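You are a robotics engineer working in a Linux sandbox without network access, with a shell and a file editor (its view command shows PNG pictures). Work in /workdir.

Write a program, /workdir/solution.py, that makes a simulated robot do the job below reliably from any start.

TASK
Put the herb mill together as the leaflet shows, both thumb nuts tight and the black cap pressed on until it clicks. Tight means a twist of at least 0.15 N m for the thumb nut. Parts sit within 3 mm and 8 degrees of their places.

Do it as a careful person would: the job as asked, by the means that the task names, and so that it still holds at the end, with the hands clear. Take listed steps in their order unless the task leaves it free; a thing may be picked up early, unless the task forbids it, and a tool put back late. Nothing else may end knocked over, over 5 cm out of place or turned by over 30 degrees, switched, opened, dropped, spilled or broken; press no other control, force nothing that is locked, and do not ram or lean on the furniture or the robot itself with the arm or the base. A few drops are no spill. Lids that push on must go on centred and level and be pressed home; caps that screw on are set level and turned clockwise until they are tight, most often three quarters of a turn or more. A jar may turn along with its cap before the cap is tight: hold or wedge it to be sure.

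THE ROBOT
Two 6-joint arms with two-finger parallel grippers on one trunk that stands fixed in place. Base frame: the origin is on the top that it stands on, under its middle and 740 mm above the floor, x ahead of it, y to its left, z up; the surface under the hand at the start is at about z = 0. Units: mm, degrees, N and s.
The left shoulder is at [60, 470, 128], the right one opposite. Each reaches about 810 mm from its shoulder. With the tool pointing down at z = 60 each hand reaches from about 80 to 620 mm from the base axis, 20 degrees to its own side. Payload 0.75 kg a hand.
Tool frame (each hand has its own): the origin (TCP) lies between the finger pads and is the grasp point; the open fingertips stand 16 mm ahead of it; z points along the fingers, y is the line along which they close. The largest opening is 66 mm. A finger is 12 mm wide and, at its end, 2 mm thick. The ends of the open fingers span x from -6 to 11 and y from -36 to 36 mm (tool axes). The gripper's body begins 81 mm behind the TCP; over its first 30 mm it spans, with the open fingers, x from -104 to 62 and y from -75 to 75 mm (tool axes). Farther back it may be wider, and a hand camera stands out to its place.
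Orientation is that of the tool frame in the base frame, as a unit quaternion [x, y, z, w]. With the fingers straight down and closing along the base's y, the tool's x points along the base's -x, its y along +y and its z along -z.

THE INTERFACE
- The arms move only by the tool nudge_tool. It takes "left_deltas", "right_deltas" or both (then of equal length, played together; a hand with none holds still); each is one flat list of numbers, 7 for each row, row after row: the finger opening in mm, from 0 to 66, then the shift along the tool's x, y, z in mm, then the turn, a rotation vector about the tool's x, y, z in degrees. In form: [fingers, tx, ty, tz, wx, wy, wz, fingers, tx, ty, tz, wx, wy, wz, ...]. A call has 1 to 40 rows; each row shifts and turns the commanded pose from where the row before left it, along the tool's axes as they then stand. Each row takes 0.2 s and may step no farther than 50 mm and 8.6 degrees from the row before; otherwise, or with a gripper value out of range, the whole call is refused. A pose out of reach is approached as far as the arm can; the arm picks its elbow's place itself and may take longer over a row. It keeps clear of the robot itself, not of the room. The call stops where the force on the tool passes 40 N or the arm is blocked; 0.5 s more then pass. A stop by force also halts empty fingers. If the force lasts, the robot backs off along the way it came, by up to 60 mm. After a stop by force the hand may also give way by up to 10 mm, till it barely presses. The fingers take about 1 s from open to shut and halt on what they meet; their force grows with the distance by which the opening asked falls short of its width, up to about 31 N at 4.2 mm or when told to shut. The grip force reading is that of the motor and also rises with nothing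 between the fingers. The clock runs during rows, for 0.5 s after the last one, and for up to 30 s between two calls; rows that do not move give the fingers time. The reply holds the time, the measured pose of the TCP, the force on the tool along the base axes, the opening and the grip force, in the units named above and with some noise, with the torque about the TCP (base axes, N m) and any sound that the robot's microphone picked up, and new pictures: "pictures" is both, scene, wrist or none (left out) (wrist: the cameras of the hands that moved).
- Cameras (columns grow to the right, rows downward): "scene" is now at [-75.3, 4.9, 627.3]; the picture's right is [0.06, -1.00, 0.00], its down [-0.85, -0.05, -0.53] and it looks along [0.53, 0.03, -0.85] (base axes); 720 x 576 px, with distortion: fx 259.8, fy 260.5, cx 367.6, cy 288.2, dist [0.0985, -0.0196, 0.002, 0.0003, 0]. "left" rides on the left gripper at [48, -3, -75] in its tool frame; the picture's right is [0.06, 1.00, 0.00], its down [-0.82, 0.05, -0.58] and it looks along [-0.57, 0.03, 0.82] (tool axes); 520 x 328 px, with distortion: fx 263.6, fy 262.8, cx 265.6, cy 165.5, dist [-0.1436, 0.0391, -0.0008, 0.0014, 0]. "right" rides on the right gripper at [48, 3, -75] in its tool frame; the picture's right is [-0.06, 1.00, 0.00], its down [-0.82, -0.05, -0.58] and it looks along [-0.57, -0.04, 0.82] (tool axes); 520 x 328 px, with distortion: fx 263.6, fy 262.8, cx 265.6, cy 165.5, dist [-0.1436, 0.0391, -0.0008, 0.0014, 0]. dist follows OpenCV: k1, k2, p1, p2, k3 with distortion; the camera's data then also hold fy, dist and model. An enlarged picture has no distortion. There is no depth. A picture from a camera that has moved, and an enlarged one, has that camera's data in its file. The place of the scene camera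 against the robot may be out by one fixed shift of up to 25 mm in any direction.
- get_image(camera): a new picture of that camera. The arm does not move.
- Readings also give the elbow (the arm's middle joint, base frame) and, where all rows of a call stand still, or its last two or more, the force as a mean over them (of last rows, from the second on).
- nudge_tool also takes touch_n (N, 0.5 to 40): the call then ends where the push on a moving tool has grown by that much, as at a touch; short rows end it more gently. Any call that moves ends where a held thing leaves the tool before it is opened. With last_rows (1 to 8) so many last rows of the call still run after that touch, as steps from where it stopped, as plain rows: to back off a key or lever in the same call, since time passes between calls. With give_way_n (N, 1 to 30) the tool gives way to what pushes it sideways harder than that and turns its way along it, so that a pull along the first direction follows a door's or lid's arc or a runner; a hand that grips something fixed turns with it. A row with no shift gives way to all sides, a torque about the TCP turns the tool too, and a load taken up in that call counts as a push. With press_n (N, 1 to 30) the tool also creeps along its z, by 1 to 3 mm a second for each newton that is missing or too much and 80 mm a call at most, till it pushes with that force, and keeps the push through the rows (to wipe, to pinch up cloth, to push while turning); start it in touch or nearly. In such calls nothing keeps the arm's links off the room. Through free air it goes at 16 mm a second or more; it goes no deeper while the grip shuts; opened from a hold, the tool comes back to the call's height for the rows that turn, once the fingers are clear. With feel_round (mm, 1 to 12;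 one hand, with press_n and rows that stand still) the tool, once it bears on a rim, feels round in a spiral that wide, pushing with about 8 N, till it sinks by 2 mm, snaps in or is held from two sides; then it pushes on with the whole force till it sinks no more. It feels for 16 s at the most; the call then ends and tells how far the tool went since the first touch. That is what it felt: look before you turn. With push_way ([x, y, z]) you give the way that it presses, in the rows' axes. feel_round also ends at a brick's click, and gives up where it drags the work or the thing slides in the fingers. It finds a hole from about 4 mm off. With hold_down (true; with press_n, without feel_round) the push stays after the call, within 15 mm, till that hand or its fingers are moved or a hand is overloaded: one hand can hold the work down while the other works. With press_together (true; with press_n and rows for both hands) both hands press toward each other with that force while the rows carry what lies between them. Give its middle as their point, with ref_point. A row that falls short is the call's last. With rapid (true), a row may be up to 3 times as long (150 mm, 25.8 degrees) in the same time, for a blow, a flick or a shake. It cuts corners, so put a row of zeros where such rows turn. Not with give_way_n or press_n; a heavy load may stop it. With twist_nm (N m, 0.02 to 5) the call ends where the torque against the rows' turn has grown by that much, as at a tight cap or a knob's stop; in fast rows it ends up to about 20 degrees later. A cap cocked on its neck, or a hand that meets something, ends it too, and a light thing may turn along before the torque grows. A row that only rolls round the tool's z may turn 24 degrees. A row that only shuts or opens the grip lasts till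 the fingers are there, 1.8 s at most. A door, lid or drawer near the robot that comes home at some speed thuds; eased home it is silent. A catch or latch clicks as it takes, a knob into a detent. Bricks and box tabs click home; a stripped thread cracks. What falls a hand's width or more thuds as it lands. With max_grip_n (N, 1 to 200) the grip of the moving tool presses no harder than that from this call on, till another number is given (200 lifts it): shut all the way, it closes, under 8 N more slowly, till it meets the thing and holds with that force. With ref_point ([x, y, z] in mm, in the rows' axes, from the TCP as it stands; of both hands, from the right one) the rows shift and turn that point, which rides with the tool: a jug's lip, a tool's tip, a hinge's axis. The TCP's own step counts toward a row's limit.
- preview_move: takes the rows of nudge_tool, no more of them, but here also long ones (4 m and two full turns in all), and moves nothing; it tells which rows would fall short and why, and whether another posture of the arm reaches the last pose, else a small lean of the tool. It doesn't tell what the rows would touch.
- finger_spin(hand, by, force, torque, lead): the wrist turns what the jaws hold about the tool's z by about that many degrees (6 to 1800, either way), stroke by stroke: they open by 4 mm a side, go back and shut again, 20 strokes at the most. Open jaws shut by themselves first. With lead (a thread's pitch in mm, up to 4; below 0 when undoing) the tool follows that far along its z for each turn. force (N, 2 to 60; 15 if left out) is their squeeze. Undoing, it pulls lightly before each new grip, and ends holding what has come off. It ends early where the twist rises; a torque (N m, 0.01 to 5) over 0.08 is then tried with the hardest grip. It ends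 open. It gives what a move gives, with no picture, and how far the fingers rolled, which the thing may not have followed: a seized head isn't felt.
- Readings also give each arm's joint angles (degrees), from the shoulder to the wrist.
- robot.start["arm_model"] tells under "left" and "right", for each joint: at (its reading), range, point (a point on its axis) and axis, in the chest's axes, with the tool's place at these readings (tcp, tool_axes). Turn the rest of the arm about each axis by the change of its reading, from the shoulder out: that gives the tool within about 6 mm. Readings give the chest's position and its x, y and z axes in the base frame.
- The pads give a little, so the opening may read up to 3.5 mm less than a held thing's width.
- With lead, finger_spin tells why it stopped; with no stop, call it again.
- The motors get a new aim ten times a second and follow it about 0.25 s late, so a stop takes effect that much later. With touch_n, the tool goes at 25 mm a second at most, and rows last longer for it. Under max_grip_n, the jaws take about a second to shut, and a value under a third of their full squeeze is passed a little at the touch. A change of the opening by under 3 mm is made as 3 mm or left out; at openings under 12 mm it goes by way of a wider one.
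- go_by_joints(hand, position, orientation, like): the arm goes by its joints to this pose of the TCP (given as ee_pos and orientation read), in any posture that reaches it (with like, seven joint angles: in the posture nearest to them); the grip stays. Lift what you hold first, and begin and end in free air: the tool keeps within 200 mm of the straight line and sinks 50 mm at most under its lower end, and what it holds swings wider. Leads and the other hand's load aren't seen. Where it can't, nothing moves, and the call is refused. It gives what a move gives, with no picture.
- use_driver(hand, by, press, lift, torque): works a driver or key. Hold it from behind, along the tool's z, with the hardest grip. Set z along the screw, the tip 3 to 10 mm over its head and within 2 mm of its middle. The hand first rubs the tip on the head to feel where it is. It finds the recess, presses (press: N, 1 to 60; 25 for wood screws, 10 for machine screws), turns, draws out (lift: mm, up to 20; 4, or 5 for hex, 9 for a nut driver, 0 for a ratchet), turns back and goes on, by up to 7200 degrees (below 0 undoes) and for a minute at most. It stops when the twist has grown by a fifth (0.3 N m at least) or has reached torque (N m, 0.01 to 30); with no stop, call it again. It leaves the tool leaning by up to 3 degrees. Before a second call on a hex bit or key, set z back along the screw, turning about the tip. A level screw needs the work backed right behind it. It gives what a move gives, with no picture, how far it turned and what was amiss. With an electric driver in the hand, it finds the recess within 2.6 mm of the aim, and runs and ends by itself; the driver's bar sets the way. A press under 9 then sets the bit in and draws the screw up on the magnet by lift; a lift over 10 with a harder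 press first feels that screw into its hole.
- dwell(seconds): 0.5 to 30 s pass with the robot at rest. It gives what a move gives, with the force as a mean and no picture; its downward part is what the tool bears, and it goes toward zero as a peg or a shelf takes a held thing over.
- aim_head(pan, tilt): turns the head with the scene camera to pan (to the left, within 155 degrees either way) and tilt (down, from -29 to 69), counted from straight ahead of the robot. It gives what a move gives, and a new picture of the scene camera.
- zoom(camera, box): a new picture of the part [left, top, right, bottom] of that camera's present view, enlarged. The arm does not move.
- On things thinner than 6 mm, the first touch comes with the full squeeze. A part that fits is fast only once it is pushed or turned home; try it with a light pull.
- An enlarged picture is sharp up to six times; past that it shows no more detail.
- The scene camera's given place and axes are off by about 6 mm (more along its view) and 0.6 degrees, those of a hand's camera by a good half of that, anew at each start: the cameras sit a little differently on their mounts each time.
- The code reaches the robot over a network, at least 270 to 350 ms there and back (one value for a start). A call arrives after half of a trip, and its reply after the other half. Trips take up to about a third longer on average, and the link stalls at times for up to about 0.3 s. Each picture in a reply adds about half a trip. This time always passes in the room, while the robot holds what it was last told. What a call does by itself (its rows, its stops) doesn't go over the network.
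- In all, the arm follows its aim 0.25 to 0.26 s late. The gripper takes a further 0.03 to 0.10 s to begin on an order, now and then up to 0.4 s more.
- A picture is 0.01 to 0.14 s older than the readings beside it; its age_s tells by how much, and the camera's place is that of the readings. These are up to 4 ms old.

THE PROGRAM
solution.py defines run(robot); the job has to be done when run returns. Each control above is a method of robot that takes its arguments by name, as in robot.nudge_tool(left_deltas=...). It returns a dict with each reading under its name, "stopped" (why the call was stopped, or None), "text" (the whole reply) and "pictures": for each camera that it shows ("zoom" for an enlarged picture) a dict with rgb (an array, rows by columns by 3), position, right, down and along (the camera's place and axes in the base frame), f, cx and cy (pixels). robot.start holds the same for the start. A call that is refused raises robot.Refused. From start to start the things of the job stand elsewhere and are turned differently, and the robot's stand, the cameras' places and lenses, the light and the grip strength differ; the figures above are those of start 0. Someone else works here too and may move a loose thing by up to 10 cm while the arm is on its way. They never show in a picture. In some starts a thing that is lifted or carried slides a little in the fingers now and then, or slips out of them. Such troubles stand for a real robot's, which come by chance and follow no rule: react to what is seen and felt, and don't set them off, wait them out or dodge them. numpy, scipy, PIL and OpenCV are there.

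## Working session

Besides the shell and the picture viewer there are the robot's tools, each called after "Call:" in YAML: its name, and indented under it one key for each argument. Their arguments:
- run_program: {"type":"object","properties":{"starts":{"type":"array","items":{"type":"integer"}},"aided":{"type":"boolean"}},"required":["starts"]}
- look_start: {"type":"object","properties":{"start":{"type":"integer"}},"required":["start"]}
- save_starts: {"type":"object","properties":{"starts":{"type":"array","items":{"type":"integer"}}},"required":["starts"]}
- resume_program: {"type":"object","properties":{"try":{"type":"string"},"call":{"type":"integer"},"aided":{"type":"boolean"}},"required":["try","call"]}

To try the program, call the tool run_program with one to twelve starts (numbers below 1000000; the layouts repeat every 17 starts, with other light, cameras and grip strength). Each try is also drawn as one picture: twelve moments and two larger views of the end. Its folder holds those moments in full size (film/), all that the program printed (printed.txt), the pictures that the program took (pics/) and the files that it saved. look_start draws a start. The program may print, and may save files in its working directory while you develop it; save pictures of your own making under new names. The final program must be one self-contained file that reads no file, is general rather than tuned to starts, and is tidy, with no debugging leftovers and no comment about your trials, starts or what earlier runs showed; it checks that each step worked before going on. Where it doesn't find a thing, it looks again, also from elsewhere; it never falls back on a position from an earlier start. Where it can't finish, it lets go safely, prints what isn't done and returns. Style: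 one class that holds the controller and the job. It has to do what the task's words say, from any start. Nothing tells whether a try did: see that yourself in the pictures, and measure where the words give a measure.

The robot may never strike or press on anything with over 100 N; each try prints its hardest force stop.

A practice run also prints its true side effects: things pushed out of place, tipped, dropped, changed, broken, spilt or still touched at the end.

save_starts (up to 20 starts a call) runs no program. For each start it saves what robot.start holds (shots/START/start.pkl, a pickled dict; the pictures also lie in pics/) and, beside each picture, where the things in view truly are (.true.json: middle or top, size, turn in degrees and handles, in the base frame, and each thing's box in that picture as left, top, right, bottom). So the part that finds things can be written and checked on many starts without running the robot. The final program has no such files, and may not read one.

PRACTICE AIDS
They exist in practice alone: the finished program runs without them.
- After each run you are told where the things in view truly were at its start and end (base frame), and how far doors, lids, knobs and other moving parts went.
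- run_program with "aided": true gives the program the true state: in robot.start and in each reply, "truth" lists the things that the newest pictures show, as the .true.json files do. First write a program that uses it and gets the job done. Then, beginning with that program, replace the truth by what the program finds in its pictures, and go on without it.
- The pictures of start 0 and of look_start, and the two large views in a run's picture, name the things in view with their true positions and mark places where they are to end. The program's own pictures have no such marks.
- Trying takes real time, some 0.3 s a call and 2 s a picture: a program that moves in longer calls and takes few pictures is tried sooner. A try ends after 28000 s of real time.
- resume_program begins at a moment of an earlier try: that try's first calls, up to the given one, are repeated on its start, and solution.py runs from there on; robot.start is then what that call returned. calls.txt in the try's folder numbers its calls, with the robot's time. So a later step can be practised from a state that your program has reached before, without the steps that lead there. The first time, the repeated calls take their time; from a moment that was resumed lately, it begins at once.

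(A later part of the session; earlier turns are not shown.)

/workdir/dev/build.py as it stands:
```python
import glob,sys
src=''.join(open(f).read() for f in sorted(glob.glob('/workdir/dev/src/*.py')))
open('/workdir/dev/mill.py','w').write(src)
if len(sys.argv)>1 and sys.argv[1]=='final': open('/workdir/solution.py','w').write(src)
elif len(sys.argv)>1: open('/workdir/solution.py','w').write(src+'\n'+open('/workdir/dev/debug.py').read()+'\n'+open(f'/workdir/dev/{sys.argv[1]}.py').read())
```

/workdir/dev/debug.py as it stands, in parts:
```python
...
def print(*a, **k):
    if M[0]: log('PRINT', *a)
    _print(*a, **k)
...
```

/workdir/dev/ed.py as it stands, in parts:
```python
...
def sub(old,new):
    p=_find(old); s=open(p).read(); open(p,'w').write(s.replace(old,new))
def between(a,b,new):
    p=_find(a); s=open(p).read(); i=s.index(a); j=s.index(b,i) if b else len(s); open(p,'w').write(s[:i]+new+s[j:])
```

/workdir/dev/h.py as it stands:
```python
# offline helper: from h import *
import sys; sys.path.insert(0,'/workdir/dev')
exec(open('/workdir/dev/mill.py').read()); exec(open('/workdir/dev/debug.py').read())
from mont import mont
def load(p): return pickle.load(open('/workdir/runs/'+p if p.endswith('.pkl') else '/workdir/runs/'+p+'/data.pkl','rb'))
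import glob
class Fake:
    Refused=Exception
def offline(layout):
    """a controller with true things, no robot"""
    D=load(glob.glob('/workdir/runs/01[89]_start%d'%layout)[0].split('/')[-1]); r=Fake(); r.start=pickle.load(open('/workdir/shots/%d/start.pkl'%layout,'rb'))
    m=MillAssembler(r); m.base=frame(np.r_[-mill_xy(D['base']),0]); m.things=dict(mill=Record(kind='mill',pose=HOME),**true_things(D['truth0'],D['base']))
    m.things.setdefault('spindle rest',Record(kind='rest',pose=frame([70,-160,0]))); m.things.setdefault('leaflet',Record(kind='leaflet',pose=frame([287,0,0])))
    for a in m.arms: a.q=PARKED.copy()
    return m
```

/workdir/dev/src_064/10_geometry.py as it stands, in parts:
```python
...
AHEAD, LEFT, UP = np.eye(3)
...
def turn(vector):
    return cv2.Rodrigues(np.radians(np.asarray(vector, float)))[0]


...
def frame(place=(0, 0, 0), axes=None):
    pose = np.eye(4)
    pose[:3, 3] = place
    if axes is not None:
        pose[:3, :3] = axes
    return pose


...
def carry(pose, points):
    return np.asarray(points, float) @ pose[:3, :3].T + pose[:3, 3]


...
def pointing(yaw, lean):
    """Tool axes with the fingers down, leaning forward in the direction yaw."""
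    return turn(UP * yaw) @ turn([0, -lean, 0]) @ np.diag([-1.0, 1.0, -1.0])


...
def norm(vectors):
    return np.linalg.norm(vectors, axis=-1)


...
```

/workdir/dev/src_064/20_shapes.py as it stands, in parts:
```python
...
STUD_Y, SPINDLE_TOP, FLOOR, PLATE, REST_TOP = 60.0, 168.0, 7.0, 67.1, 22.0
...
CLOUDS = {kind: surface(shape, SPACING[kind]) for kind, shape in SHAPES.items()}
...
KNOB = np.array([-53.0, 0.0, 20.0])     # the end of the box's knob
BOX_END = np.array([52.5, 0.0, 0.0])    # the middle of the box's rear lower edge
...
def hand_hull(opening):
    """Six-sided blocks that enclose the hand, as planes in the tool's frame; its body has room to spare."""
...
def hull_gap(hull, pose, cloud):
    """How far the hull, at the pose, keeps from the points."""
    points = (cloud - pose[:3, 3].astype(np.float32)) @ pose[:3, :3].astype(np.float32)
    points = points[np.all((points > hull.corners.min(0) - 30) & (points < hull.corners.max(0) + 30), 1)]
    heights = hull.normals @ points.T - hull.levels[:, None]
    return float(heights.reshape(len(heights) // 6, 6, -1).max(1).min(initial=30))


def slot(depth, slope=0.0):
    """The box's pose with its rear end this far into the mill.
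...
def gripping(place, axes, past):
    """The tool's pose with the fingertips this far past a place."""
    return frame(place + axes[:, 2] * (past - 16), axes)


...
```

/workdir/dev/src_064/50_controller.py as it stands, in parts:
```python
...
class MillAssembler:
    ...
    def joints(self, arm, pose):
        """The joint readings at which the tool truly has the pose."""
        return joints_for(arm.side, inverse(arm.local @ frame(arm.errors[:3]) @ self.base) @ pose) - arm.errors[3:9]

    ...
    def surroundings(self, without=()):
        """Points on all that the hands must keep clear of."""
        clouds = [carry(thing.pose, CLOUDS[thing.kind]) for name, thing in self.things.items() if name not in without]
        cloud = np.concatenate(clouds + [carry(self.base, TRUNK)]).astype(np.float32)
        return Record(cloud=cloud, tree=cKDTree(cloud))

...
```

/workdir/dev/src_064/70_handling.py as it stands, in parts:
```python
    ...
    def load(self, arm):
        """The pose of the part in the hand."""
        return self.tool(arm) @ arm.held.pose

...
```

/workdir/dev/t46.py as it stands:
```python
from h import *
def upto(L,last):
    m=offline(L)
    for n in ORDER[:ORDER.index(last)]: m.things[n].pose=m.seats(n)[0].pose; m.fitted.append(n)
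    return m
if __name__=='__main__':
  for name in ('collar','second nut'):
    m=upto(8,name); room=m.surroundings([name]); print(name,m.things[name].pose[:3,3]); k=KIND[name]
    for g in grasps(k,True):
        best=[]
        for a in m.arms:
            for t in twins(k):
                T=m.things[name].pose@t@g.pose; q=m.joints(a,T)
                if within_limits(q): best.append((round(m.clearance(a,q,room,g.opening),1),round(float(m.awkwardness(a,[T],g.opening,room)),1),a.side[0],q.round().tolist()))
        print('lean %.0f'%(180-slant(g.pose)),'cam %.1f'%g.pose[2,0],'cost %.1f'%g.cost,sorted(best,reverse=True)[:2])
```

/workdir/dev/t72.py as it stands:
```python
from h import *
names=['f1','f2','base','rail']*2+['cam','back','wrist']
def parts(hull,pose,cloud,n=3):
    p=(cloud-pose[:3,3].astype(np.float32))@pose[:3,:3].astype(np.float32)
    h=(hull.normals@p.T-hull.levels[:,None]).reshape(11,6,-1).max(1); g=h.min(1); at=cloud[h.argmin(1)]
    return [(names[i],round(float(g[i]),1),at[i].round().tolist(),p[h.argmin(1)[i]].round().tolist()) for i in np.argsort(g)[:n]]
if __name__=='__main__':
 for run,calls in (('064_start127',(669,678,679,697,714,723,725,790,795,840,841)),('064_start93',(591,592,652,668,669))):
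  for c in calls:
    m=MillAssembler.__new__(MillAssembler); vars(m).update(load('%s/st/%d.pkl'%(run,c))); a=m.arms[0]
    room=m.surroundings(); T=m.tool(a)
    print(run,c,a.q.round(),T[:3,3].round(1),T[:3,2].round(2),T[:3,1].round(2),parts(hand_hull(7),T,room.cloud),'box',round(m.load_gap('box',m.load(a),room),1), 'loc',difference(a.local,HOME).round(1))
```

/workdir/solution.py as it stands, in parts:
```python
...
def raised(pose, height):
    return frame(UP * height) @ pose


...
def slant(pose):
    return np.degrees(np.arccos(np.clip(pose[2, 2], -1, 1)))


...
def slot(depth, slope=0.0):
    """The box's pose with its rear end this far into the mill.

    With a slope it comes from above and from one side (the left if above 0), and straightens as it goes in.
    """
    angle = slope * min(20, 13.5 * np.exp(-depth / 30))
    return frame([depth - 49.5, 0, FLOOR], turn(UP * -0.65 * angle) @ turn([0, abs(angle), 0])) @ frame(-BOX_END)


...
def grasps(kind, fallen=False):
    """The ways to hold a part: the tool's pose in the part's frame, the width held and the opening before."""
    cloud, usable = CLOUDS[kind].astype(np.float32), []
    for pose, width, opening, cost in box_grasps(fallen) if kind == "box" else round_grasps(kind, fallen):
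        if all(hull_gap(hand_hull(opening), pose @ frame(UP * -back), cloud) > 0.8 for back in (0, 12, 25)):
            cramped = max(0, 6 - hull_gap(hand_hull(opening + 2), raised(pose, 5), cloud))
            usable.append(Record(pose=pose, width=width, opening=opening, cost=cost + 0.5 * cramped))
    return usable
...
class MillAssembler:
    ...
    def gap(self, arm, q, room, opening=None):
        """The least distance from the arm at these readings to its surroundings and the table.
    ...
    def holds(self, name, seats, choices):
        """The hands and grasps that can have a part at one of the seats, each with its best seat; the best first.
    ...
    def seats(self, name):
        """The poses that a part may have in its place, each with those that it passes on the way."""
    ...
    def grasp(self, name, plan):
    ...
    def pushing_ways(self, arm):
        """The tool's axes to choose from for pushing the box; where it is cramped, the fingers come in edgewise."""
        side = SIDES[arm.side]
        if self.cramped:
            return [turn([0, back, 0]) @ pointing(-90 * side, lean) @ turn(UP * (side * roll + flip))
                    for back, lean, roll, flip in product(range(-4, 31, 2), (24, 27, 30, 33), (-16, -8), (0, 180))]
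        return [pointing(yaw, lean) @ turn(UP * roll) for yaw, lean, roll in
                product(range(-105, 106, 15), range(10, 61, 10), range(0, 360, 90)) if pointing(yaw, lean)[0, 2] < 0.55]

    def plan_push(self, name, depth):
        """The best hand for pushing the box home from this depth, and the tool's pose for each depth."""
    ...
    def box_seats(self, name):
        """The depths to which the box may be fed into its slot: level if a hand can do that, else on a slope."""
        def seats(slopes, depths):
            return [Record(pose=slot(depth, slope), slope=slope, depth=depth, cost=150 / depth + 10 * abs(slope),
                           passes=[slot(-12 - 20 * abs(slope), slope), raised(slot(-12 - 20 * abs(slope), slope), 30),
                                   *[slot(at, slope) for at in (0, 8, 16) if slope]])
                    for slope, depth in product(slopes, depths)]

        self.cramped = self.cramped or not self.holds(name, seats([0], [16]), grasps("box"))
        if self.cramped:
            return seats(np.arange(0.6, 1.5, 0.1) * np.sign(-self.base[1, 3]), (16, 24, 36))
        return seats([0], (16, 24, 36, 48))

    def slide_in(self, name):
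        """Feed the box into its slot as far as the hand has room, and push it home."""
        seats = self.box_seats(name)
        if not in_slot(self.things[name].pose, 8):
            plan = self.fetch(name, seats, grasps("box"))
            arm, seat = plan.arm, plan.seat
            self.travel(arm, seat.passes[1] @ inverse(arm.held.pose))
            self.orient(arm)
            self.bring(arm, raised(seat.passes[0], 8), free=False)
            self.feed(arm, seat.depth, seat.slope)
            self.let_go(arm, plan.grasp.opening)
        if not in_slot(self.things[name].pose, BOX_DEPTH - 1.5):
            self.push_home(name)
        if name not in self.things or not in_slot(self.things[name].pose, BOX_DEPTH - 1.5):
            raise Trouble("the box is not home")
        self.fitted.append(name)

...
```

```bash
cd /workdir/dev; python3 - <<'E'
import pickle
s=pickle.load(open('/workdir/shots/8/start.pkl','rb'))
print([j['range'] for j in s['arm_model']['left']['joints']] if 'joints' in s['arm_model']['left'] else s['arm_model']['left'])
E
cat > t74.py <<'E'
from t46 import *
from t72 import parts
import sys
from scipy.optimize import minimize
m=upto(8,'box'); a=m.arms[0]; m.cramped=True; room=m.surroundings(['box'])
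near=room.cloud[(norm(room.cloud[:,:2])<130)]
LIM=float(sys.argv[1]); D=float(sys.argv[2])
B=carry(slot(D),CLOUDS['box']).astype(np.float32); B=B[B[:,0]<B[:,0].min()+25]
def tool(x):
    back,lean,roll,op,py,pz=x
    ax=turn([0,back,0])@pointing(-90,lean)@turn(UP*roll)
    op=float(np.clip(op,0,66)); s=-np.sign(ax[1,1]) if abs(ax[1,1])>0.3 else np.sign(ax[0,1])
    tip=carry(slot(D),KNOB+[0,np.clip(py,-3,4),np.clip(pz,-3,3)])
    T=frame(tip-ax@[0,s*(op/2+1),16],ax)
    H=hand_hull(round(op))
    T=frame([-8,0,0])@T
    for _ in range(3):
        g=hull_gap(H,T,B); T=frame([g,0,0])@T
    return T,H
def score(x,show=False):
    T,H=tool(x); q=m.joints(a,T)
    g=min(hull_gap(H,T,near),carry(T,H.corners)[:,2].min())
    pen=3*max(0,q[0]-LIM)+max(0,abs(q[3])-135)+max(0,10-q[4])+max(0,abs(q[5])-168)+max(0,q[2]-170)
    if show: print(np.round(x,1),'gap %.1f pen %.1f'%(g,pen),q.round(),parts(H,T,near,3))
    return pen-g
rng=np.random.default_rng(0)
X=rng.uniform([-10,0,-180,0,-3,-3],[40,65,180,66,4,3],(5000,6)); X[::3,3]=0
S=np.array([score(x) for x in X]); R=[]
for k in np.argsort(S)[:10]:
    r=minimize(score,X[k],method='Nelder-Mead',options=dict(maxfev=350,initial_simplex=X[k]+np.r_[np.zeros((1,6)),np.diag([3,5,8,10,2,2])])); R.append(r)
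for r in sorted(R,key=lambda r:r.fun)[:7]: score(r.x,True)
E
export OMP_NUM_THREADS=1; (time python3 t74.py 75 87 > a.txt 2>&1 &  python3 t74.py 75 16 > b.txt 2>&1; wait); cat a.txt b.txt
```

```text
{'at': [55.48, 45.13, 0.0, 15.26, 0.1, 120.83, 55.02], 'range': [[-175.0, 175.0], [-104.0, 70.0], [0.0, 0.0], [2.0, 178.0], [-175.0, 175.0], [-105.0, 126.0], [-175.0, 175.0]], 'point': [[60.0, 470.0, -48.0], [60.0, 470.0, 0.0], [60.0, 470.0, 0.0], [204.3, 260.2, 169.5], [302.8, 116.9, 268.3], [352.1, 45.3, 317.7], [350.7, 47.1, 213.0]], 'axis': [[0.0, 0.0, -1.0], [0.8239, 0.5667, 0.0], [0.0, 0.0, 0.0], [0.8239, 0.5667, 0.0], [-0.4927, 0.7163, -0.494], [0.8244, 0.566, -0.0015], [0.0133, -0.0168, 0.9998]], 'slides': [False, False, False, False, False, False, False], 'tcp': [349.5, 48.7, 118.0], 'tool_axes': [[-0.9999, 0.008, 0.0127], [0.0082, 0.9998, 0.0167], [-0.0125, 0.0168, -0.9998]]}
[ -1.4  23.7 -71.2  67.7   2.5   2.7] gap 3.1 pen 0.0 [ 75.   2. 133.  13.  22.  45.] [('f1', 3.1, [-54.0, 12.0, 67.0], [-21.0, -34.0, -22.0]), ('f1', 3.1, [-24.0, 76.0, 58.0], [-29.0, 35.0, -38.0]), ('f2', 3.2, [-51.0, 56.0, 3.0], [-1.0, 29.0, 19.0])]
[  0.1  22.  -76.1  65.6  -0.6   2.7] gap 2.5 pen 0.0 [ 75.   3. 131.  13.  26.  50.] [('f1', 2.5, [-54.0, 4.0, 67.0], [-21.0, -38.0, -21.0]), ('f2', 2.5, [-51.0, 56.0, 6.0], [-7.0, 31.0, 16.0]), ('f1', 3.2, [-28.0, 76.0, 58.0], [-30.0, 36.0, -39.0])]
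[  0.6  34.1 170.8  -5.5   4.2   3.3] gap 1.2 pen 0.0 [ 75.   2. 135.  40.  14. 137.] [('f1', 1.2, [-54.0, 47.0, 67.0], [-12.0, -19.0, -39.0]), ('base', 1.2, [-49.0, 69.0, 67.0], [-29.0, -27.0, -51.0]), ('rail', 1.8, [0.0, 72.0, 96.0], [-7.0, -72.0, -77.0])]
[  0.6  34.   -9.2 -11.7   9.   12.3] gap 1.1 pen 0.0 [ 75.   2. 135.  40.  14. -42.] [('f1', 1.1, [-54.0, 12.0, 67.0], [-17.0, 14.0, -19.0]), ('base', 1.2, [-49.0, 69.0, 67.0], [29.0, 26.0, -51.0]), ('rail', 1.8, [0.0, 72.0, 96.0], [7.0, 72.0, -77.0])]
[  1.4  21.7 -81.   59.3   0.7   2.3] gap 0.5 pen 0.0 [ 75.   3. 131.  15.  27.  54.] [('f2', 0.5, [-65.0, 56.0, 6.0], [-0.0, 30.0, 16.0]), ('f1', 0.5, [-54.0, 9.0, 67.0], [-20.0, -34.0, -23.0]), ('f1', 1.8, [-38.0, 76.0, 58.0], [-26.0, 33.0, -39.0])]
[ -1.   42.2 -26.2  -2.3   2.6   2.3] gap -0.9 pen 0.1 [ 75.   2. 141. 112.  10. -98.] [('base', -0.9, [-54.0, 68.0, 67.0], [12.0, 27.0, -55.0]), ('f1', -0.9, [-54.0, 21.0, 67.0], [-19.0, 12.0, -24.0]), ('rail', 0.1, [0.0, 72.0, 96.0], [-27.0, 69.0, -79.0])]
[  4.1  42.2 -74.   37.5   4.    1. ] gap -1.5 pen 0.0 [ 70.   3. 143. 110.  17. -50.] [('f2', -1.5, [-68.0, 40.0, 6.0], [4.0, 21.0, 7.0]), ('base', -1.4, [-35.0, 76.0, 58.0], [-27.0, 20.0, -57.0]), ('f1', -0.7, [-54.0, 28.0, 67.0], [-19.0, -24.0, -30.0])]
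[34.5 25.4 63.3 74.5  2.2 -0.2] gap 17.3 pen 0.0 [  75.    6.  136.   68.   41. -125.] [('wrist', 17.3, [-54.0, 55.0, 67.0], [60.0, 55.0, -90.0]), ('rail', 17.4, [-54.0, 9.0, 67.0], [41.0, 93.0, -70.0]), ('f1', 18.4, [-50.0, 30.0, 54.0], [62.0, 77.0, -72.0])]
[33.  31.2 64.9 47.2  5.3  8.4] gap 17.2 pen 0.0 [  74.    5.  138.   78.   37. -137.] [('f1', 17.2, [-51.0, 41.0, 58.0], [60.0, 63.0, -71.0]), ('wrist', 17.2, [-54.0, 63.0, 67.0], [60.0, 46.0, -88.0]), ('rail', 17.2, [-54.0, 15.0, 67.0], [43.0, 83.0, -63.0])]
[31.  34.  62.3 32.2  8.6  3.7] gap 17.2 pen 0.0 [  75.    5.  139.   82.   34. -139.] [('wrist', 17.2, [-54.0, 63.0, 67.0], [60.0, 45.0, -86.0]), ('rail', 17.2, [-54.0, 21.0, 67.0], [43.0, 76.0, -62.0]), ('f1', 17.2, [-54.0, 44.0, 61.0], [56.0, 59.0, -70.0])]
[32.8 31.9 63.9 48.4  4.1  6.7] gap 16.9 pen 0.0 [  75.    5.  139.   79.   36. -137.] [('f1', 16.9, [-51.0, 41.0, 58.0], [60.0, 66.0, -71.0]), ('wrist', 16.9, [-54.0, 63.0, 67.0], [60.0, 48.0, -88.0]), ('rail', 16.9, [-54.0, 15.0, 67.0], [42.0, 86.0, -62.0])]
[30.8 36.9 62.4 21.5  3.7  3.5] gap 16.7 pen 0.0 [  75.    5.  140.   90.   33. -146.] [('wrist', 16.7, [-54.0, 63.0, 67.0], [58.0, 45.0, -86.0]), ('cam', 16.7, [-54.0, 76.0, 58.0], [69.0, 34.0, -88.0]), ('rail', 18.0, [-54.0, 28.0, 67.0], [45.0, 70.0, -65.0])]
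[ 34.4  28.3  64.8  65.8 -10.1   6.2] gap 16.6 pen 0.0 [  74.    6.  136.   73.   39. -131.] [('f1', 16.6, [-54.0, 32.0, 58.0], [57.0, 69.0, -71.0]), ('wrist', 16.6, [-54.0, 51.0, 67.0], [58.0, 54.0, -86.0]), ('cam', 16.6, [-54.0, 76.0, 58.0], [74.0, 34.0, -92.0])]
[  35.    27.4 -117.5   66.     4.    -2.4] gap 16.7 pen 0.6 [ 75.   6. 138.  74.  39.  50.] [('rail', 16.7, [-54.0, 15.0, 67.0], [-40.0, -94.0, -74.0]), ('wrist', 16.7, [-54.0, 63.0, 67.0], [-60.0, -55.0, -96.0]), ('back', 16.8, [-54.0, 76.0, 58.0], [-71.0, -45.0, -96.0])]
real	0m20.968s
user	0m20.626s
sys	0m0.155s
```

```bash
cd /workdir/dev; cat > t75.py <<'E'
from t46 import *
from t72 import parts
m=upto(8,'box'); a=m.arms[0]; m.cramped=True; room=m.surroundings(['box'])
C=CLOUDS['box'].astype(np.float32)
def grip(gy,lean,z=34.5,past=4):
    for yaw,s in product((90,270),(1,-1)):
        g=gripping([-31.4,gy,z],pointing(yaw,s*lean),past)
        if g[1,2]<0 and g[2,0]>0: return g
for lean in (35,42,49):
  print(lean,[(gy,round(min(hull_gap(hand_hull(20),grip(gy,lean)@frame(UP*-b),C) for b in (0,12,25)),1)) for gy in (-7,0,3,5,7,10,14)])
def pose(d,th,ps,y=0,z=0): return frame([d-49.5,y,FLOOR+z],turn(UP*-ps)@turn([0,th,0]))@frame(-BOX_END)
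H=hand_hull(7)
for gy,lean in ((0,42),(7,42),(0,49),(7,35)):
 G=grip(gy,lean)
 for name,f in dict(A=lambda d,s:(s*(9.5-.19*d),s*(10.5-.25*d)),B=lambda d,s:(s*min(9.5,9.5-.19*d),s*12*np.exp(-d/30)),C=lambda d,s:(s*8*np.exp(-d/100),s*12*np.exp(-d/30))).items():
  for s in (1,1.25):
    out=[]
    for d,z in ((-30,30),(-30,8),(-20,0),(-12,0),(-6,0),(0,0),(8,0),(16,0)):
        T=pose(d,*f(d,s),0,z)@G; q=m.joints(a,T); out.append('%d: g%.0f q%.1f'%(d,hull_gap(H,T,room.cloud),q[0]))
    print(gy,lean,name,s,' | '.join(out),q.round())
E
python3 t75.py; grep -h "missing \[\] \[array" ../runs/064_start{93,127,110,144}/log.txt | cut -c1-140
```

```text
35 [(-7, 2.6), (0, 1.6), (3, 2.2), (5, 2.8), (7, 2.3), (10, 0.6), (14, -1.4)]
42 [(-7, 2.9), (0, 1.1), (3, 1.7), (5, 1.0), (7, 0.1), (10, -1.3), (14, -1.9)]
49 [(-7, 2.6), (0, 0.3), (3, -0.8), (5, -1.5), (7, -2.2), (10, -2.5), (14, -2.2)]
0 42 A 1 -30: g23 q73.0 | -30: g15 q73.0 | -20: g11 q73.5 | -12: g9 q73.9 | -6: g9 q74.3 | 0: g7 q74.7 | 8: g7 q75.2 | 16: g6 q75.8 [ 76.  -2. 140.  81.  19.  88.]
0 42 A 1.25 -30: g15 q68.6 | -30: g6 q68.6 | -20: g4 q69.4 | -12: g4 q70.1 | -6: g4 q70.8 | 0: g4 q71.5 | 8: g4 q72.5 | 16: g4 q73.6 [ 74.  -2. 139.  78.  22.  89.]
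0 42 B 1 -30: g22 q68.9 | -30: g16 q68.9 | -20: g14 q71.6 | -12: g10 q73.0 | -6: g9 q73.5 | 0: g7 q73.8 | 8: g7 q74.8 | 16: g6 q75.5 [ 76.  -2. 140.  80.  19.  88.]
0 42 B 1.25 -30: g12 q64.7 | -30: g7 q64.7 | -20: g6 q67.4 | -12: g5 q69.0 | -6: g4 q69.9 | 0: g3 q70.4 | 8: g4 q72.0 | 16: g4 q73.2 [ 73.  -2. 139.  77.  23.  89.]
0 42 C 1 -30: g20 q68.3 | -30: g14 q68.3 | -20: g13 q71.4 | -12: g11 q73.3 | -6: g10 q74.2 | 0: g9 q74.9 | 8: g7 q75.3 | 16: g5 q75.2 [ 75.  -2. 140.  80.  20.  88.]
0 42 C 1.25 -30: g10 q64.2 | -30: g4 q64.2 | -20: g5 q67.2 | -12: g5 q69.4 | -6: g6 q70.7 | 0: g5 q71.7 | 8: g5 q72.5 | 16: g4 q72.9 [ 73.  -2. 139.  77.  24.  89.]
7 42 A 1 -30: g24 q72.1 | -30: g16 q72.1 | -20: g13 q72.6 | -12: g12 q73.1 | -6: g12 q73.5 | 0: g11 q74.0 | 8: g10 q74.6 | 16: g10 q75.3 [ 75.  -3. 141.  81.  19.  87.]
7 42 A 1.25 -30: g18 q67.5 | -30: g7 q67.5 | -20: g7 q68.4 | -12: g7 q69.2 | -6: g8 q69.9 | 0: g8 q70.6 | 8: g8 q71.8 | 16: g8 q73.0 [ 73.  -3. 141.  78.  23.  88.]
7 42 B 1 -30: g20 q67.6 | -30: g16 q67.6 | -20: g14 q70.5 | -12: g13 q72.0 | -6: g11 q72.7 | 0: g10 q73.0 | 8: g10 q74.1 | 16: g9 q74.9 [ 75.  -3. 141.  81.  20.  87.]
7 42 B 1.25 -30: g13 q63.3 | -30: g3 q63.3 | -20: g7 q66.2 | -12: g7 q68.0 | -6: g7 q68.9 | 0: g7 q69.5 | 8: g7 q71.2 | 16: g8 q72.5 [ 73.  -3. 141.  78.  24.  88.]
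7 42 C 1 -30: g19 q67.1 | -30: g14 q67.1 | -20: g14 q70.3 | -12: g13 q72.3 | -6: g13 q73.4 | 0: g11 q74.1 | 8: g11 q74.6 | 16: g9 q74.6 [ 75.  -3. 141.  80.  20.  87.]
7 42 C 1.25 -30: g11 q62.9 | -30: g3 q62.9 | -20: g6 q66.0 | -12: g8 q68.3 | -6: g8 q69.7 | 0: g8 q70.8 | 8: g8 q71.8 | 16: g8 q72.2 [ 72.  -3. 141.  77.  24.  89.]
0 49 A 1 -30: g23 q71.5 | -30: g15 q71.5 | -20: g10 q72.0 | -12: g11 q72.5 | -6: g12 q73.0 | 0: g13 q73.4 | 8: g12 q74.1 | 16: g12 q74.7 [ 75.  -1. 145. 113.  22.  55.]
0 49 A 1.25 -30: g16 q66.7 | -30: g8 q66.7 | -20: g9 q67.6 | -12: g9 q68.4 | -6: g10 q69.2 | 0: g10 q70.0 | 8: g9 q71.1 | 16: g7 q72.4 [ 72.  -1. 144. 106.  25.  61.]
0 49 B 1 -30: g20 q65.9 | -30: g16 q65.9 | -20: g11 q69.2 | -12: g10 q71.0 | -6: g12 q71.9 | 0: g12 q72.4 | 8: g12 q73.6 | 16: g11 q74.3 [ 74.  -1. 145. 112.  23.  55.]
0 49 B 1.25 -30: g12 q61.5 | -30: g0 q61.5 | -20: g8 q64.7 | -12: g10 q66.8 | -6: g9 q67.9 | 0: g9 q68.7 | 8: g8 q70.5 | 16: g7 q71.9 [ 72.  -1. 144. 104.  26.  61.]
0 49 C 1 -30: g18 q65.4 | -30: g14 q65.4 | -20: g11 q69.1 | -12: g10 q71.3 | -6: g12 q72.6 | 0: g13 q73.4 | 8: g12 q74.0 | 16: g11 q74.1 [ 74.  -1. 144. 111.  23.  56.]
0 49 C 1.25 -30: g10 q61.1 | -30: g-1 q61.1 | -20: g7 q64.5 | -12: g10 q67.1 | -6: g10 q68.7 | 0: g11 q69.9 | 8: g10 q71.0 | 16: g6 q71.6 [ 72.  -1. 144. 104.  26.  62.]
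7 35 A 1 -30: g24 q73.9 | -30: g15 q73.9 | -20: g10 q74.3 | -12: g8 q74.7 | -6: g8 q75.1 | 0: g7 q75.4 | 8: g7 q75.9 | 16: g6 q76.5 [ 76.  -3. 136.  50.  22. 119.]
7 35 A 1.25 -30: g17 q69.7 | -30: g6 q69.7 | -20: g3 q70.4 | -12: g4 q71.1 | -6: g4 q71.7 | 0: g4 q72.4 | 8: g4 q73.3 | 16: g5 q74.4 [ 74.  -2. 136.  52.  25. 115.]
7 35 B 1 -30: g22 q70.8 | -30: g17 q70.8 | -20: g14 q73.1 | -12: g10 q74.1 | -6: g8 q74.5 | 0: g6 q74.6 | 8: g7 q75.6 | 16: g6 q76.2 [ 76.  -3. 136.  50.  22. 118.]
7 35 B 1.25 -30: g13 q66.8 | -30: g7 q66.8 | -20: g6 q69.1 | -12: g5 q70.4 | -6: g4 q71.1 | 0: g3 q71.5 | 8: g4 q72.9 | 16: g5 q74.0 [ 74.  -2. 136.  52.  26. 114.]
7 35 C 1 -30: g20 q70.2 | -30: g15 q70.2 | -20: g13 q72.9 | -12: g10 q74.5 | -6: g9 q75.3 | 0: g8 q75.8 | 8: g7 q76.0 | 16: g6 q75.9 [ 76.  -3. 136.  51.  23. 118.]
7 35 C 1.25 -30: g11 q66.2 | -30: g4 q66.2 | -20: g5 q68.9 | -12: g5 q70.8 | -6: g5 q71.9 | 0: g5 q72.8 | 8: g5 q73.4 | 16: g5 q73.7 [ 74.  -2. 136.  53.  26. 114.]
missing [] [array([ 7.23,  1.42, -1.38, -1.45, -0.19,  0.16,  4.  ,  2.28,  0.28,  1.77,  1.09, -6.56,  0.08, -0.34,  0.04]), array([ 3.9 , 
missing [] [array([ 7.79,  0.58, -1.48, -1.13, -0.04, -0.1 ,  4.04,  2.5 ,  0.39, -1.03, -1.75,  3.36, -0.27, -0.14, -0.44]), array([-3.31, 
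missing [] [array([20.01, 20.76, -0.86, -1.28, -0.12,  0.09,  3.99,  2.32,  0.47, -2.69, -1.79,  0.98,  0.01, -0.2 ,  0.19]), array([11.42, 
missing [] [array([ 12.06, -13.04,  -1.68,  -0.85,  -0.17,   0.08,   4.02,   2.39,   0.31,  -6.35,   2.84,   2.42,   0.09,  -0.27,  -0.41]),
```

```bash
cd /workdir/dev; cat ed.py; cat > e.py <<'E'
from ed import *
sub('''    angle = slope * min(20, 13.5 * np.exp(-depth / 30))
    return frame([depth - 49.5, 0, FLOOR], turn(UP * -0.65 * angle) @ turn([0, abs(angle), 0])) @ frame(-BOX_END)
''','''    angle = slope * max(0, 10.3 - 0.184 * depth)
    aside = -np.tan(np.radians(angle)) * max(0, depth + 6) / 2
    return frame([depth - 49.5, aside, FLOOR], turn(UP * -angle) @ turn([0, abs(angle), 0])) @ frame(-BOX_END)
''')
between('''        def seats(slopes, depths):''','''    def slide_in(self, name):''','''        def seats(slopes, depths):
            return [Record(pose=slot(depth, slope), slope=slope, depth=depth, cost=150 / depth + 10 * abs(slope),
                           passes=[slot(-12 - 16 * abs(slope), slope), raised(slot(-12 - 16 * abs(slope), slope), 30),
                                   *[slot(at, slope) for at in range(-16, 41, 8) if slope]])
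                    for slope, depth in product(slopes, depths)]

        self.cramped = self.cramped or not self.holds(name, seats([0], [16]), grasps("box"))
        if self.cramped:
            return seats(np.arange(0.6, 1.45, 0.05) * np.sign(-self.base[1, 3]), (42, 50))
        return seats([0], (16, 24, 36, 48))

''')
sub('''product(range(-4, 31, 2), (24, 27, 30, 33), (-16, -8), (0, 180))''','''product(range(-4, 21), (30, 33, 36), (-14, -9, -4), (0, 180))''')
E
python3 e.py; python3 build.py x9 >/dev/null; cp /workdir/solution.py /tmp/sol_x9.py; cat > t69.py <<'E'
from t46 import *
from t72 import parts
import sys,time
for off in map(float,sys.argv[1:]):
  m=upto(8,'box'); a=m.arms[0]; a.errors[3]=-off; a.errors[6:9]=[4,2.3,.3]; t=time.time(); s='off %.1f:'%off; room=m.surroundings(['box'])
  S=m.box_seats('box'); E=m.holds('box',S,grasps('box'))
  for e in E[:3]:
    s+='\n [y%.0f lean %.0f s%.2f d%d c%.0f]'%(carry(e.grasp.pose,UP*12)[1],180-slant(e.grasp.pose),e.seat.slope,e.seat.depth,e.cost)
    for d in range(-24,e.seat.depth+1,8):
        q=m.joints(a,slot(d,e.seat.slope)@e.grasp.pose); s+=' %d:g%.0f q%.1f'%(d,m.gap(a,q,room,7),q[0])
    s+=str(q.round())
  for d in (36,42,50,70):
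    try: arm,w=m.plan_push('box',d); s+='\n   push %d'%d+' %s %s '%tuple(m.joints(arm,w(x)).round(1) for x in (d,86))+str([round(m.gap(arm,m.joints(arm,w(x)),room,0),1) for x in np.linspace(d-6,87,8)])+str([round(float(m.joints(arm,w(x))[0]),1) for x in np.linspace(d-6,96,8)])+str(parts(hand_hull(0),w(87),room.cloud,2))
    except Trouble: s+='\n   NOPUSH %d'%d
  print(s,'%.0fs'%(time.time()-t),flush=True)
E
python3 t69.py 1.2
```

```text
import glob
def _find(text):
    hits=[p for p in sorted(glob.glob('/workdir/dev/src/*.py')) if text in open(p).read()]
    assert len(hits)==1 and open(hits[0]).read().count(text)==1,(hits,text[:70]); return hits[0]
def sub(old,new):
    p=_find(old); s=open(p).read(); open(p,'w').write(s.replace(old,new))
def between(a,b,new):
    p=_find(a); s=open(p).read(); i=s.index(a); j=s.index(b,i) if b else len(s); open(p,'w').write(s[:i]+new+s[j:])
off 1.2:
 [y0 lean 42 s1.30 d42 c37] -24:g4 q70.0 -16:g3 q70.4 -8:g3 q70.9 0:g3 q71.6 8:g2 q72.3 16:g2 q73.1 24:g3 q73.8 32:g2 q74.6 40:g2 q75.5[ 75.  -1. 139.  79.  14.  84.]
   push 36 [ 76.6   4.2 131.8  50.8  25.9 -41.8] [ 76.1   2.9 131.1  25.8  17.5 -26.5] [0.4, 3.6, 4.3, 0.3, -3.0, -3.5, -2.3, -0.3][76.9, 76.6, 76.4, 76.4, 76.2, 76.3, 76.1, 74.6][('f1', -0.3, [-54.0, 9.0, 67.0], [-16.0, 13.0, -21.0]), ('rail', -0.0, [0.0, 72.0, 96.0], [9.0, 73.0, -79.0])]
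   push 42 [ 76.7   3.9 131.7  48.1  24.7 -40.2] [ 76.1   2.9 131.1  25.8  17.5 -26.5] [3.3, 5.6, 2.0, -1.0, -3.7, -3.6, -2.3, -0.3][76.7, 76.7, 76.5, 76.4, 76.3, 76.3, 76.1, 74.6][('f1', -0.3, [-54.0, 9.0, 67.0], [-16.0, 13.0, -21.0]), ('rail', -0.0, [0.0, 72.0, 96.0], [9.0, 73.0, -79.0])]
   push 50 [ 76.2   3.7 131.4  45.1  23.8 -38.8] [ 76.1   2.9 131.1  25.8  17.5 -26.5] [4.5, 1.5, -0.9, -3.2, -3.8, -3.4, -2.0, -0.3][76.4, 76.2, 76.3, 76.1, 76.2, 76.2, 76.0, 74.6][('f1', -0.3, [-54.0, 9.0, 67.0], [-16.0, 13.0, -21.0]), ('rail', -0.0, [0.0, 72.0, 96.0], [9.0, 73.0, -79.0])]
   push 70 [ 76.7   2.5 133.2  39.9  16.7 -41.4] [ 76.2   2.9 131.3  26.2  17.1 -27.3] [-2.5, -2.8, -3.1, -2.6, -2.5, -1.9, -1.2, -0.2][76.8, 76.7, 76.6, 76.5, 76.2, 76.1, 75.5, 74.6][('f1', -0.2, [-54.0, 9.0, 67.0], [-17.0, 13.0, -21.0]), ('rail', -0.1, [0.0, 72.0, 96.0], [9.0, 73.0, -79.0])] 96s
```

```bash
cd /workdir/dev; export OMP_NUM_THREADS=1; sed -i 's/a=m.arms\[0\]; m.cramped/a=m.arms[0]; a.errors[3:9]=[-1.2,-.1,.1,4,2.3,.3]; m.cramped/; s/\[:7\]: score/[:5]: score/' t74.py; (for d in 44 66 86; do echo D $d; python3 t74.py 76.4 $d; done > a.txt 2>&1 &  for d in 56 76; do echo D $d; python3 t74.py 76.4 $d; done > b.txt 2>&1; wait); cat a.txt b.txt | cut -c1-260
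```

```text
D 44
[ 39.3  64.3 143.8  69.   -1.5   1. ] gap 11.5 pen 0.0 [ 74.  10. 149. 135.  52.  92.] [('f1', 11.5, [-54.0, 51.0, 61.0], [53.0, -38.0, -62.0]), ('cam', 12.9, [-54.0, 44.0, 67.0], [57.0, -30.0, -57.0]), ('wrist', 13.6, [-42.0, 76.0, 67.0], [57.0, -42.0, -90.0]
[ 33.6  59.9 144.5  50.   -2.1  -1.1] gap 11.4 pen 0.0 [ 75.   9. 148. 132.  45.  90.] [('f1', 11.4, [-54.0, 51.0, 61.0], [52.0, -41.0, -65.0]), ('wrist', 11.4, [-46.0, 76.0, 67.0], [51.0, -46.0, -92.0]), ('rail', 11.9, [-54.0, 76.0, 58.0], [41.0, -51.0, -86.0
[23.  43.6 57.3 30.5 -0.4 -1.5] gap 10.7 pen 0.0 [  76.    5.  144.  107.   26. -166.] [('base', 10.7, [-54.0, 47.0, 67.0], [37.0, 54.0, -66.0]), ('rail', 10.7, [-54.0, 55.0, 67.0], [40.0, 50.0, -71.0]), ('f1', 10.7, [-52.0, 53.0, 58.0], [47.0, 50.0, -64.0])]
[  21.7   41.7 -123.3   28.4    1.5   -1.8] gap 10.1 pen 0.0 [ 76.   4. 143. 100.  24.  20.] [('f1', 10.1, [-54.0, 51.0, 61.0], [-44.0, -47.0, -62.0]), ('base', 10.1, [-54.0, 47.0, 67.0], [-38.0, -52.0, -64.0]), ('rail', 11.2, [-54.0, 55.0, 67.0], [-41.0, -47.
[  19.9   40.7 -130.2   17.9    1.7   -0.3] gap 9.9 pen 0.0 [ 76.   4. 141.  93.  22.  33.] [('f1', 9.9, [-54.0, 55.0, 61.0], [-44.0, -42.0, -61.0]), ('base', 9.9, [-54.0, 51.0, 67.0], [-38.0, -46.0, -63.0]), ('rail', 11.1, [-54.0, 59.0, 67.0], [-42.0, -41.0, 
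D 66
[ 10.   21.1 -96.1  54.5   2.7   4.6] gap 9.7 pen 0.0 [ 76.   3. 130.  24.  29.  60.] [('rail', 9.7, [-37.0, 0.0, 126.0], [-36.0, -72.0, -80.0]), ('back', 9.7, [5.0, 70.0, 96.0], [-91.0, -4.0, -85.0]), ('f1', 9.8, [-54.0, 28.0, 67.0], [-35.0, -24.0, -34.0])]
[  4.7  47.9 -89.   25.5   4.    9.5] gap 7.8 pen 0.0 [ 76.   3. 147. 135.  19. -59.] [('f1', 7.8, [-54.0, 51.0, 67.0], [-37.0, -11.0, -46.0]), ('f1', 8.3, [-54.0, 76.0, 58.0], [-37.0, 12.0, -58.0]), ('f2', 8.4, [-78.0, 38.0, 6.0], [-17.0, 26.0, 6.0])]
[  6.4  47.7 -94.8  14.5  -0.1   3. ] gap 6.4 pen 0.0 [ 76.   3. 145. 129.  19. -46.] [('f1', 6.4, [-54.0, 47.0, 67.0], [-37.0, -10.0, -47.0]), ('f1', 6.4, [-51.0, 72.0, 58.0], [-42.0, 13.0, -60.0]), ('back', 6.6, [2.0, 71.0, 96.0], [-88.0, -24.0, -88.0])]
[  5.9  46.4 157.4  -2.8   3.7   1.1] gap 6.3 pen 0.0 [ 76.   2. 144. 122.  16.  69.] [('rail', 6.3, [-3.0, 69.0, 79.0], [31.0, -80.0, -73.0]), ('base', 6.3, [-54.0, 51.0, 67.0], [12.0, -34.0, -48.0]), ('cam', 7.3, [-32.0, 16.0, 122.0], [78.0, -24.0, -62.0])]
[  6.2  44.8 -91.7  19.5   4.9  -0.8] gap 6.3 pen 0.0 [ 76.   3. 145. 122.  16. -42.] [('f1', 6.3, [-51.0, 72.0, 58.0], [-41.0, 11.0, -58.0]), ('f1', 6.3, [-54.0, 51.0, 67.0], [-37.0, -10.0, -49.0]), ('back', 6.7, [2.0, 71.0, 96.0], [-89.0, -22.0, -88.0])]
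D 86
[ -1.   23.1 -73.   69.3   1.8   2.9] gap 3.6 pen 0.0 [ 76.   2. 133.   8.  21.  47.] [('f1', 3.6, [-54.0, 9.0, 67.0], [-22.0, -36.0, -21.0]), ('f2', 3.6, [-56.0, 56.0, 3.0], [0.0, 29.0, 20.0]), ('f1', 3.6, [-28.0, 76.0, 58.0], [-28.0, 35.0, -38.0])]
[  0.2  21.8 -75.5  68.1  -0.6   5.2] gap 2.9 pen 0.0 [ 76.   3. 131.   9.  24.  50.] [('f2', 2.9, [-56.0, 56.0, 6.0], [-3.0, 30.0, 17.0]), ('f1', 2.9, [-31.0, 76.0, 58.0], [-27.0, 36.0, -38.0]), ('f1', 2.9, [-54.0, 9.0, 67.0], [-21.0, -34.0, -22.0])]
[  0.8  20.9 -78.5  64.8  -0.8   3.2] gap 2.6 pen 0.0 [ 76.   3. 130.   9.  25.  53.] [('f1', 2.6, [-54.0, 4.0, 67.0], [-21.0, -38.0, -21.0]), ('f2', 2.6, [-56.0, 56.0, 6.0], [-7.0, 31.0, 17.0]), ('f1', 3.1, [-35.0, 76.0, 58.0], [-27.0, 35.0, -38.0])]
[  1.2  32.  171.3 -45.4   5.5   4.6] gap 2.0 pen 0.0 [ 76.   2. 133.  29.  14. 145.] [('rail', 2.0, [0.0, 72.0, 96.0], [-11.0, -73.0, -77.0]), ('f1', 2.0, [-54.0, 9.0, 67.0], [18.0, -15.0, -18.0]), ('f2', 2.7, [-54.0, 9.0, 64.0], [17.0, -15.0, -16.0])]
[  1.2  32.  171.3  -4.    5.    3.3] gap 2.0 pen 0.0 [ 76.   2. 133.  29.  14. 145.] [('rail', 2.0, [0.0, 72.0, 96.0], [-11.0, -73.0, -77.0]), ('f1', 2.0, [-54.0, 9.0, 67.0], [18.0, -15.0, -18.0]), ('f2', 2.7, [-54.0, 9.0, 64.0], [17.0, -15.0, -16.0])]
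D 56
[ 17.4  26.4 -16.   36.5   5.4   7.9] gap 9.2 pen 0.0 [ 76.   4. 128.  39.  31. -29.] [('base', 9.2, [-54.0, 36.0, 67.0], [-4.0, 55.0, -43.0]), ('rail', 9.2, [-16.0, 32.0, 112.0], [-36.0, 69.0, -90.0]), ('wrist', 9.2, [-28.0, 20.0, 127.0], [-47.0, 50.0, -94.0]
[15.9 14.9 78.5 74.1  1.3  2. ] gap 8.9 pen 0.0 [  76.    5.  126.   25.   39. -112.] [('cam', 8.9, [-11.0, 58.0, 96.0], [80.0, 18.0, -87.0]), ('rail', 8.9, [-37.0, 0.0, 126.0], [36.0, 72.0, -92.0]), ('wrist', 8.9, [-26.0, 26.0, 126.0], [51.0, 50.0, -102.0])]
[  9.6  48.9 -94.4  24.8   9.4   3.5] gap 8.2 pen 0.0 [ 76.   4. 148. 132.  23. -47.] [('back', 8.2, [-4.0, 71.0, 94.0], [-87.0, -36.0, -87.0]), ('f1', 8.2, [-54.0, 63.0, 67.0], [-44.0, -12.0, -58.0]), ('rail', 11.1, [-54.0, 76.0, 67.0], [-44.0, -3.0, -68.0])]
[  10.6   49.6 -100.7    5.2    2.3    0.9] gap 7.7 pen 0.0 [ 76.   4. 146. 130.  23. -38.] [('f1', 7.7, [-54.0, 63.0, 67.0], [-44.0, -9.0, -62.0]), ('back', 7.7, [-4.0, 71.0, 89.0], [-85.0, -35.0, -87.0]), ('rail', 9.2, [-54.0, 76.0, 67.0], [-45.0, -1.0, -71.
[  9.5  45.1 -23.3  -1.    4.2   3.5] gap 7.6 pen 0.0 [ 76.   2. 143. 111.  17. -97.] [('rail', 7.6, [-12.0, 76.0, 67.0], [-20.0, 83.0, -71.0]), ('back', 7.6, [-5.0, 8.0, 159.0], [-120.0, 31.0, -87.0]), ('base', 10.0, [-54.0, 44.0, 67.0], [-20.0, 38.0, -44.0])
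D 76
[  5.8  20.4 -89.   66.1  -0.    3. ] gap 5.6 pen 0.0 [ 76.   3. 130.  17.  28.  58.] [('f1', 5.6, [-54.0, 15.0, 67.0], [-27.0, -34.0, -27.0]), ('back', 5.6, [0.0, 37.0, 124.0], [-75.0, -34.0, -93.0]), ('f2', 5.7, [-78.0, 56.0, 3.0], [-9.0, 28.0, 21.0])]
[  6.1  20.1 -89.8  75.4  -1.    3. ] gap 5.3 pen 0.0 [ 76.   3. 130.  17.  28.  59.] [('f1', 5.3, [-54.0, 15.0, 67.0], [-27.0, -33.0, -27.0]), ('back', 5.3, [0.0, 37.0, 124.0], [-75.0, -33.0, -93.0]), ('f2', 5.5, [-78.0, 56.0, 6.0], [-10.0, 27.0, 18.0])]
[  6.3  21.1 -91.2  60.7  -0.9   3. ] gap 5.2 pen 0.0 [ 76.   3. 130.  19.  27.  59.] [('base', 5.2, [-54.0, 76.0, 67.0], [-28.0, 25.0, -49.0]), ('f1', 5.2, [-54.0, 15.0, 67.0], [-27.0, -32.0, -27.0]), ('back', 6.0, [3.0, 36.0, 119.0], [-78.0, -34.0, -89.0])]
[  6.5  20.2 -91.1  65.4  -6.4   5.6] gap 5.0 pen 0.0 [ 76.   3. 129.  18.  28.  60.] [('f1', 5.0, [-54.0, 12.0, 67.0], [-27.0, -34.0, -27.0]), ('back', 5.1, [3.0, 36.0, 119.0], [-77.0, -33.0, -90.0]), ('base', 5.6, [-54.0, 76.0, 64.0], [-28.0, 27.0, -46.0])]
[  5.3  32.6 -96.3  43.8  -1.9   5.2] gap 4.5 pen 0.0 [ 76.   2. 137.  48.  13.  36.] [('f1', 4.5, [-54.0, 21.0, 67.0], [-28.0, -28.0, -30.0]), ('base', 4.5, [-54.0, 76.0, 67.0], [-33.0, 18.0, -60.0]), ('f1', 6.1, [-54.0, 76.0, 58.0], [-34.0, 23.0, -52.0])]
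```

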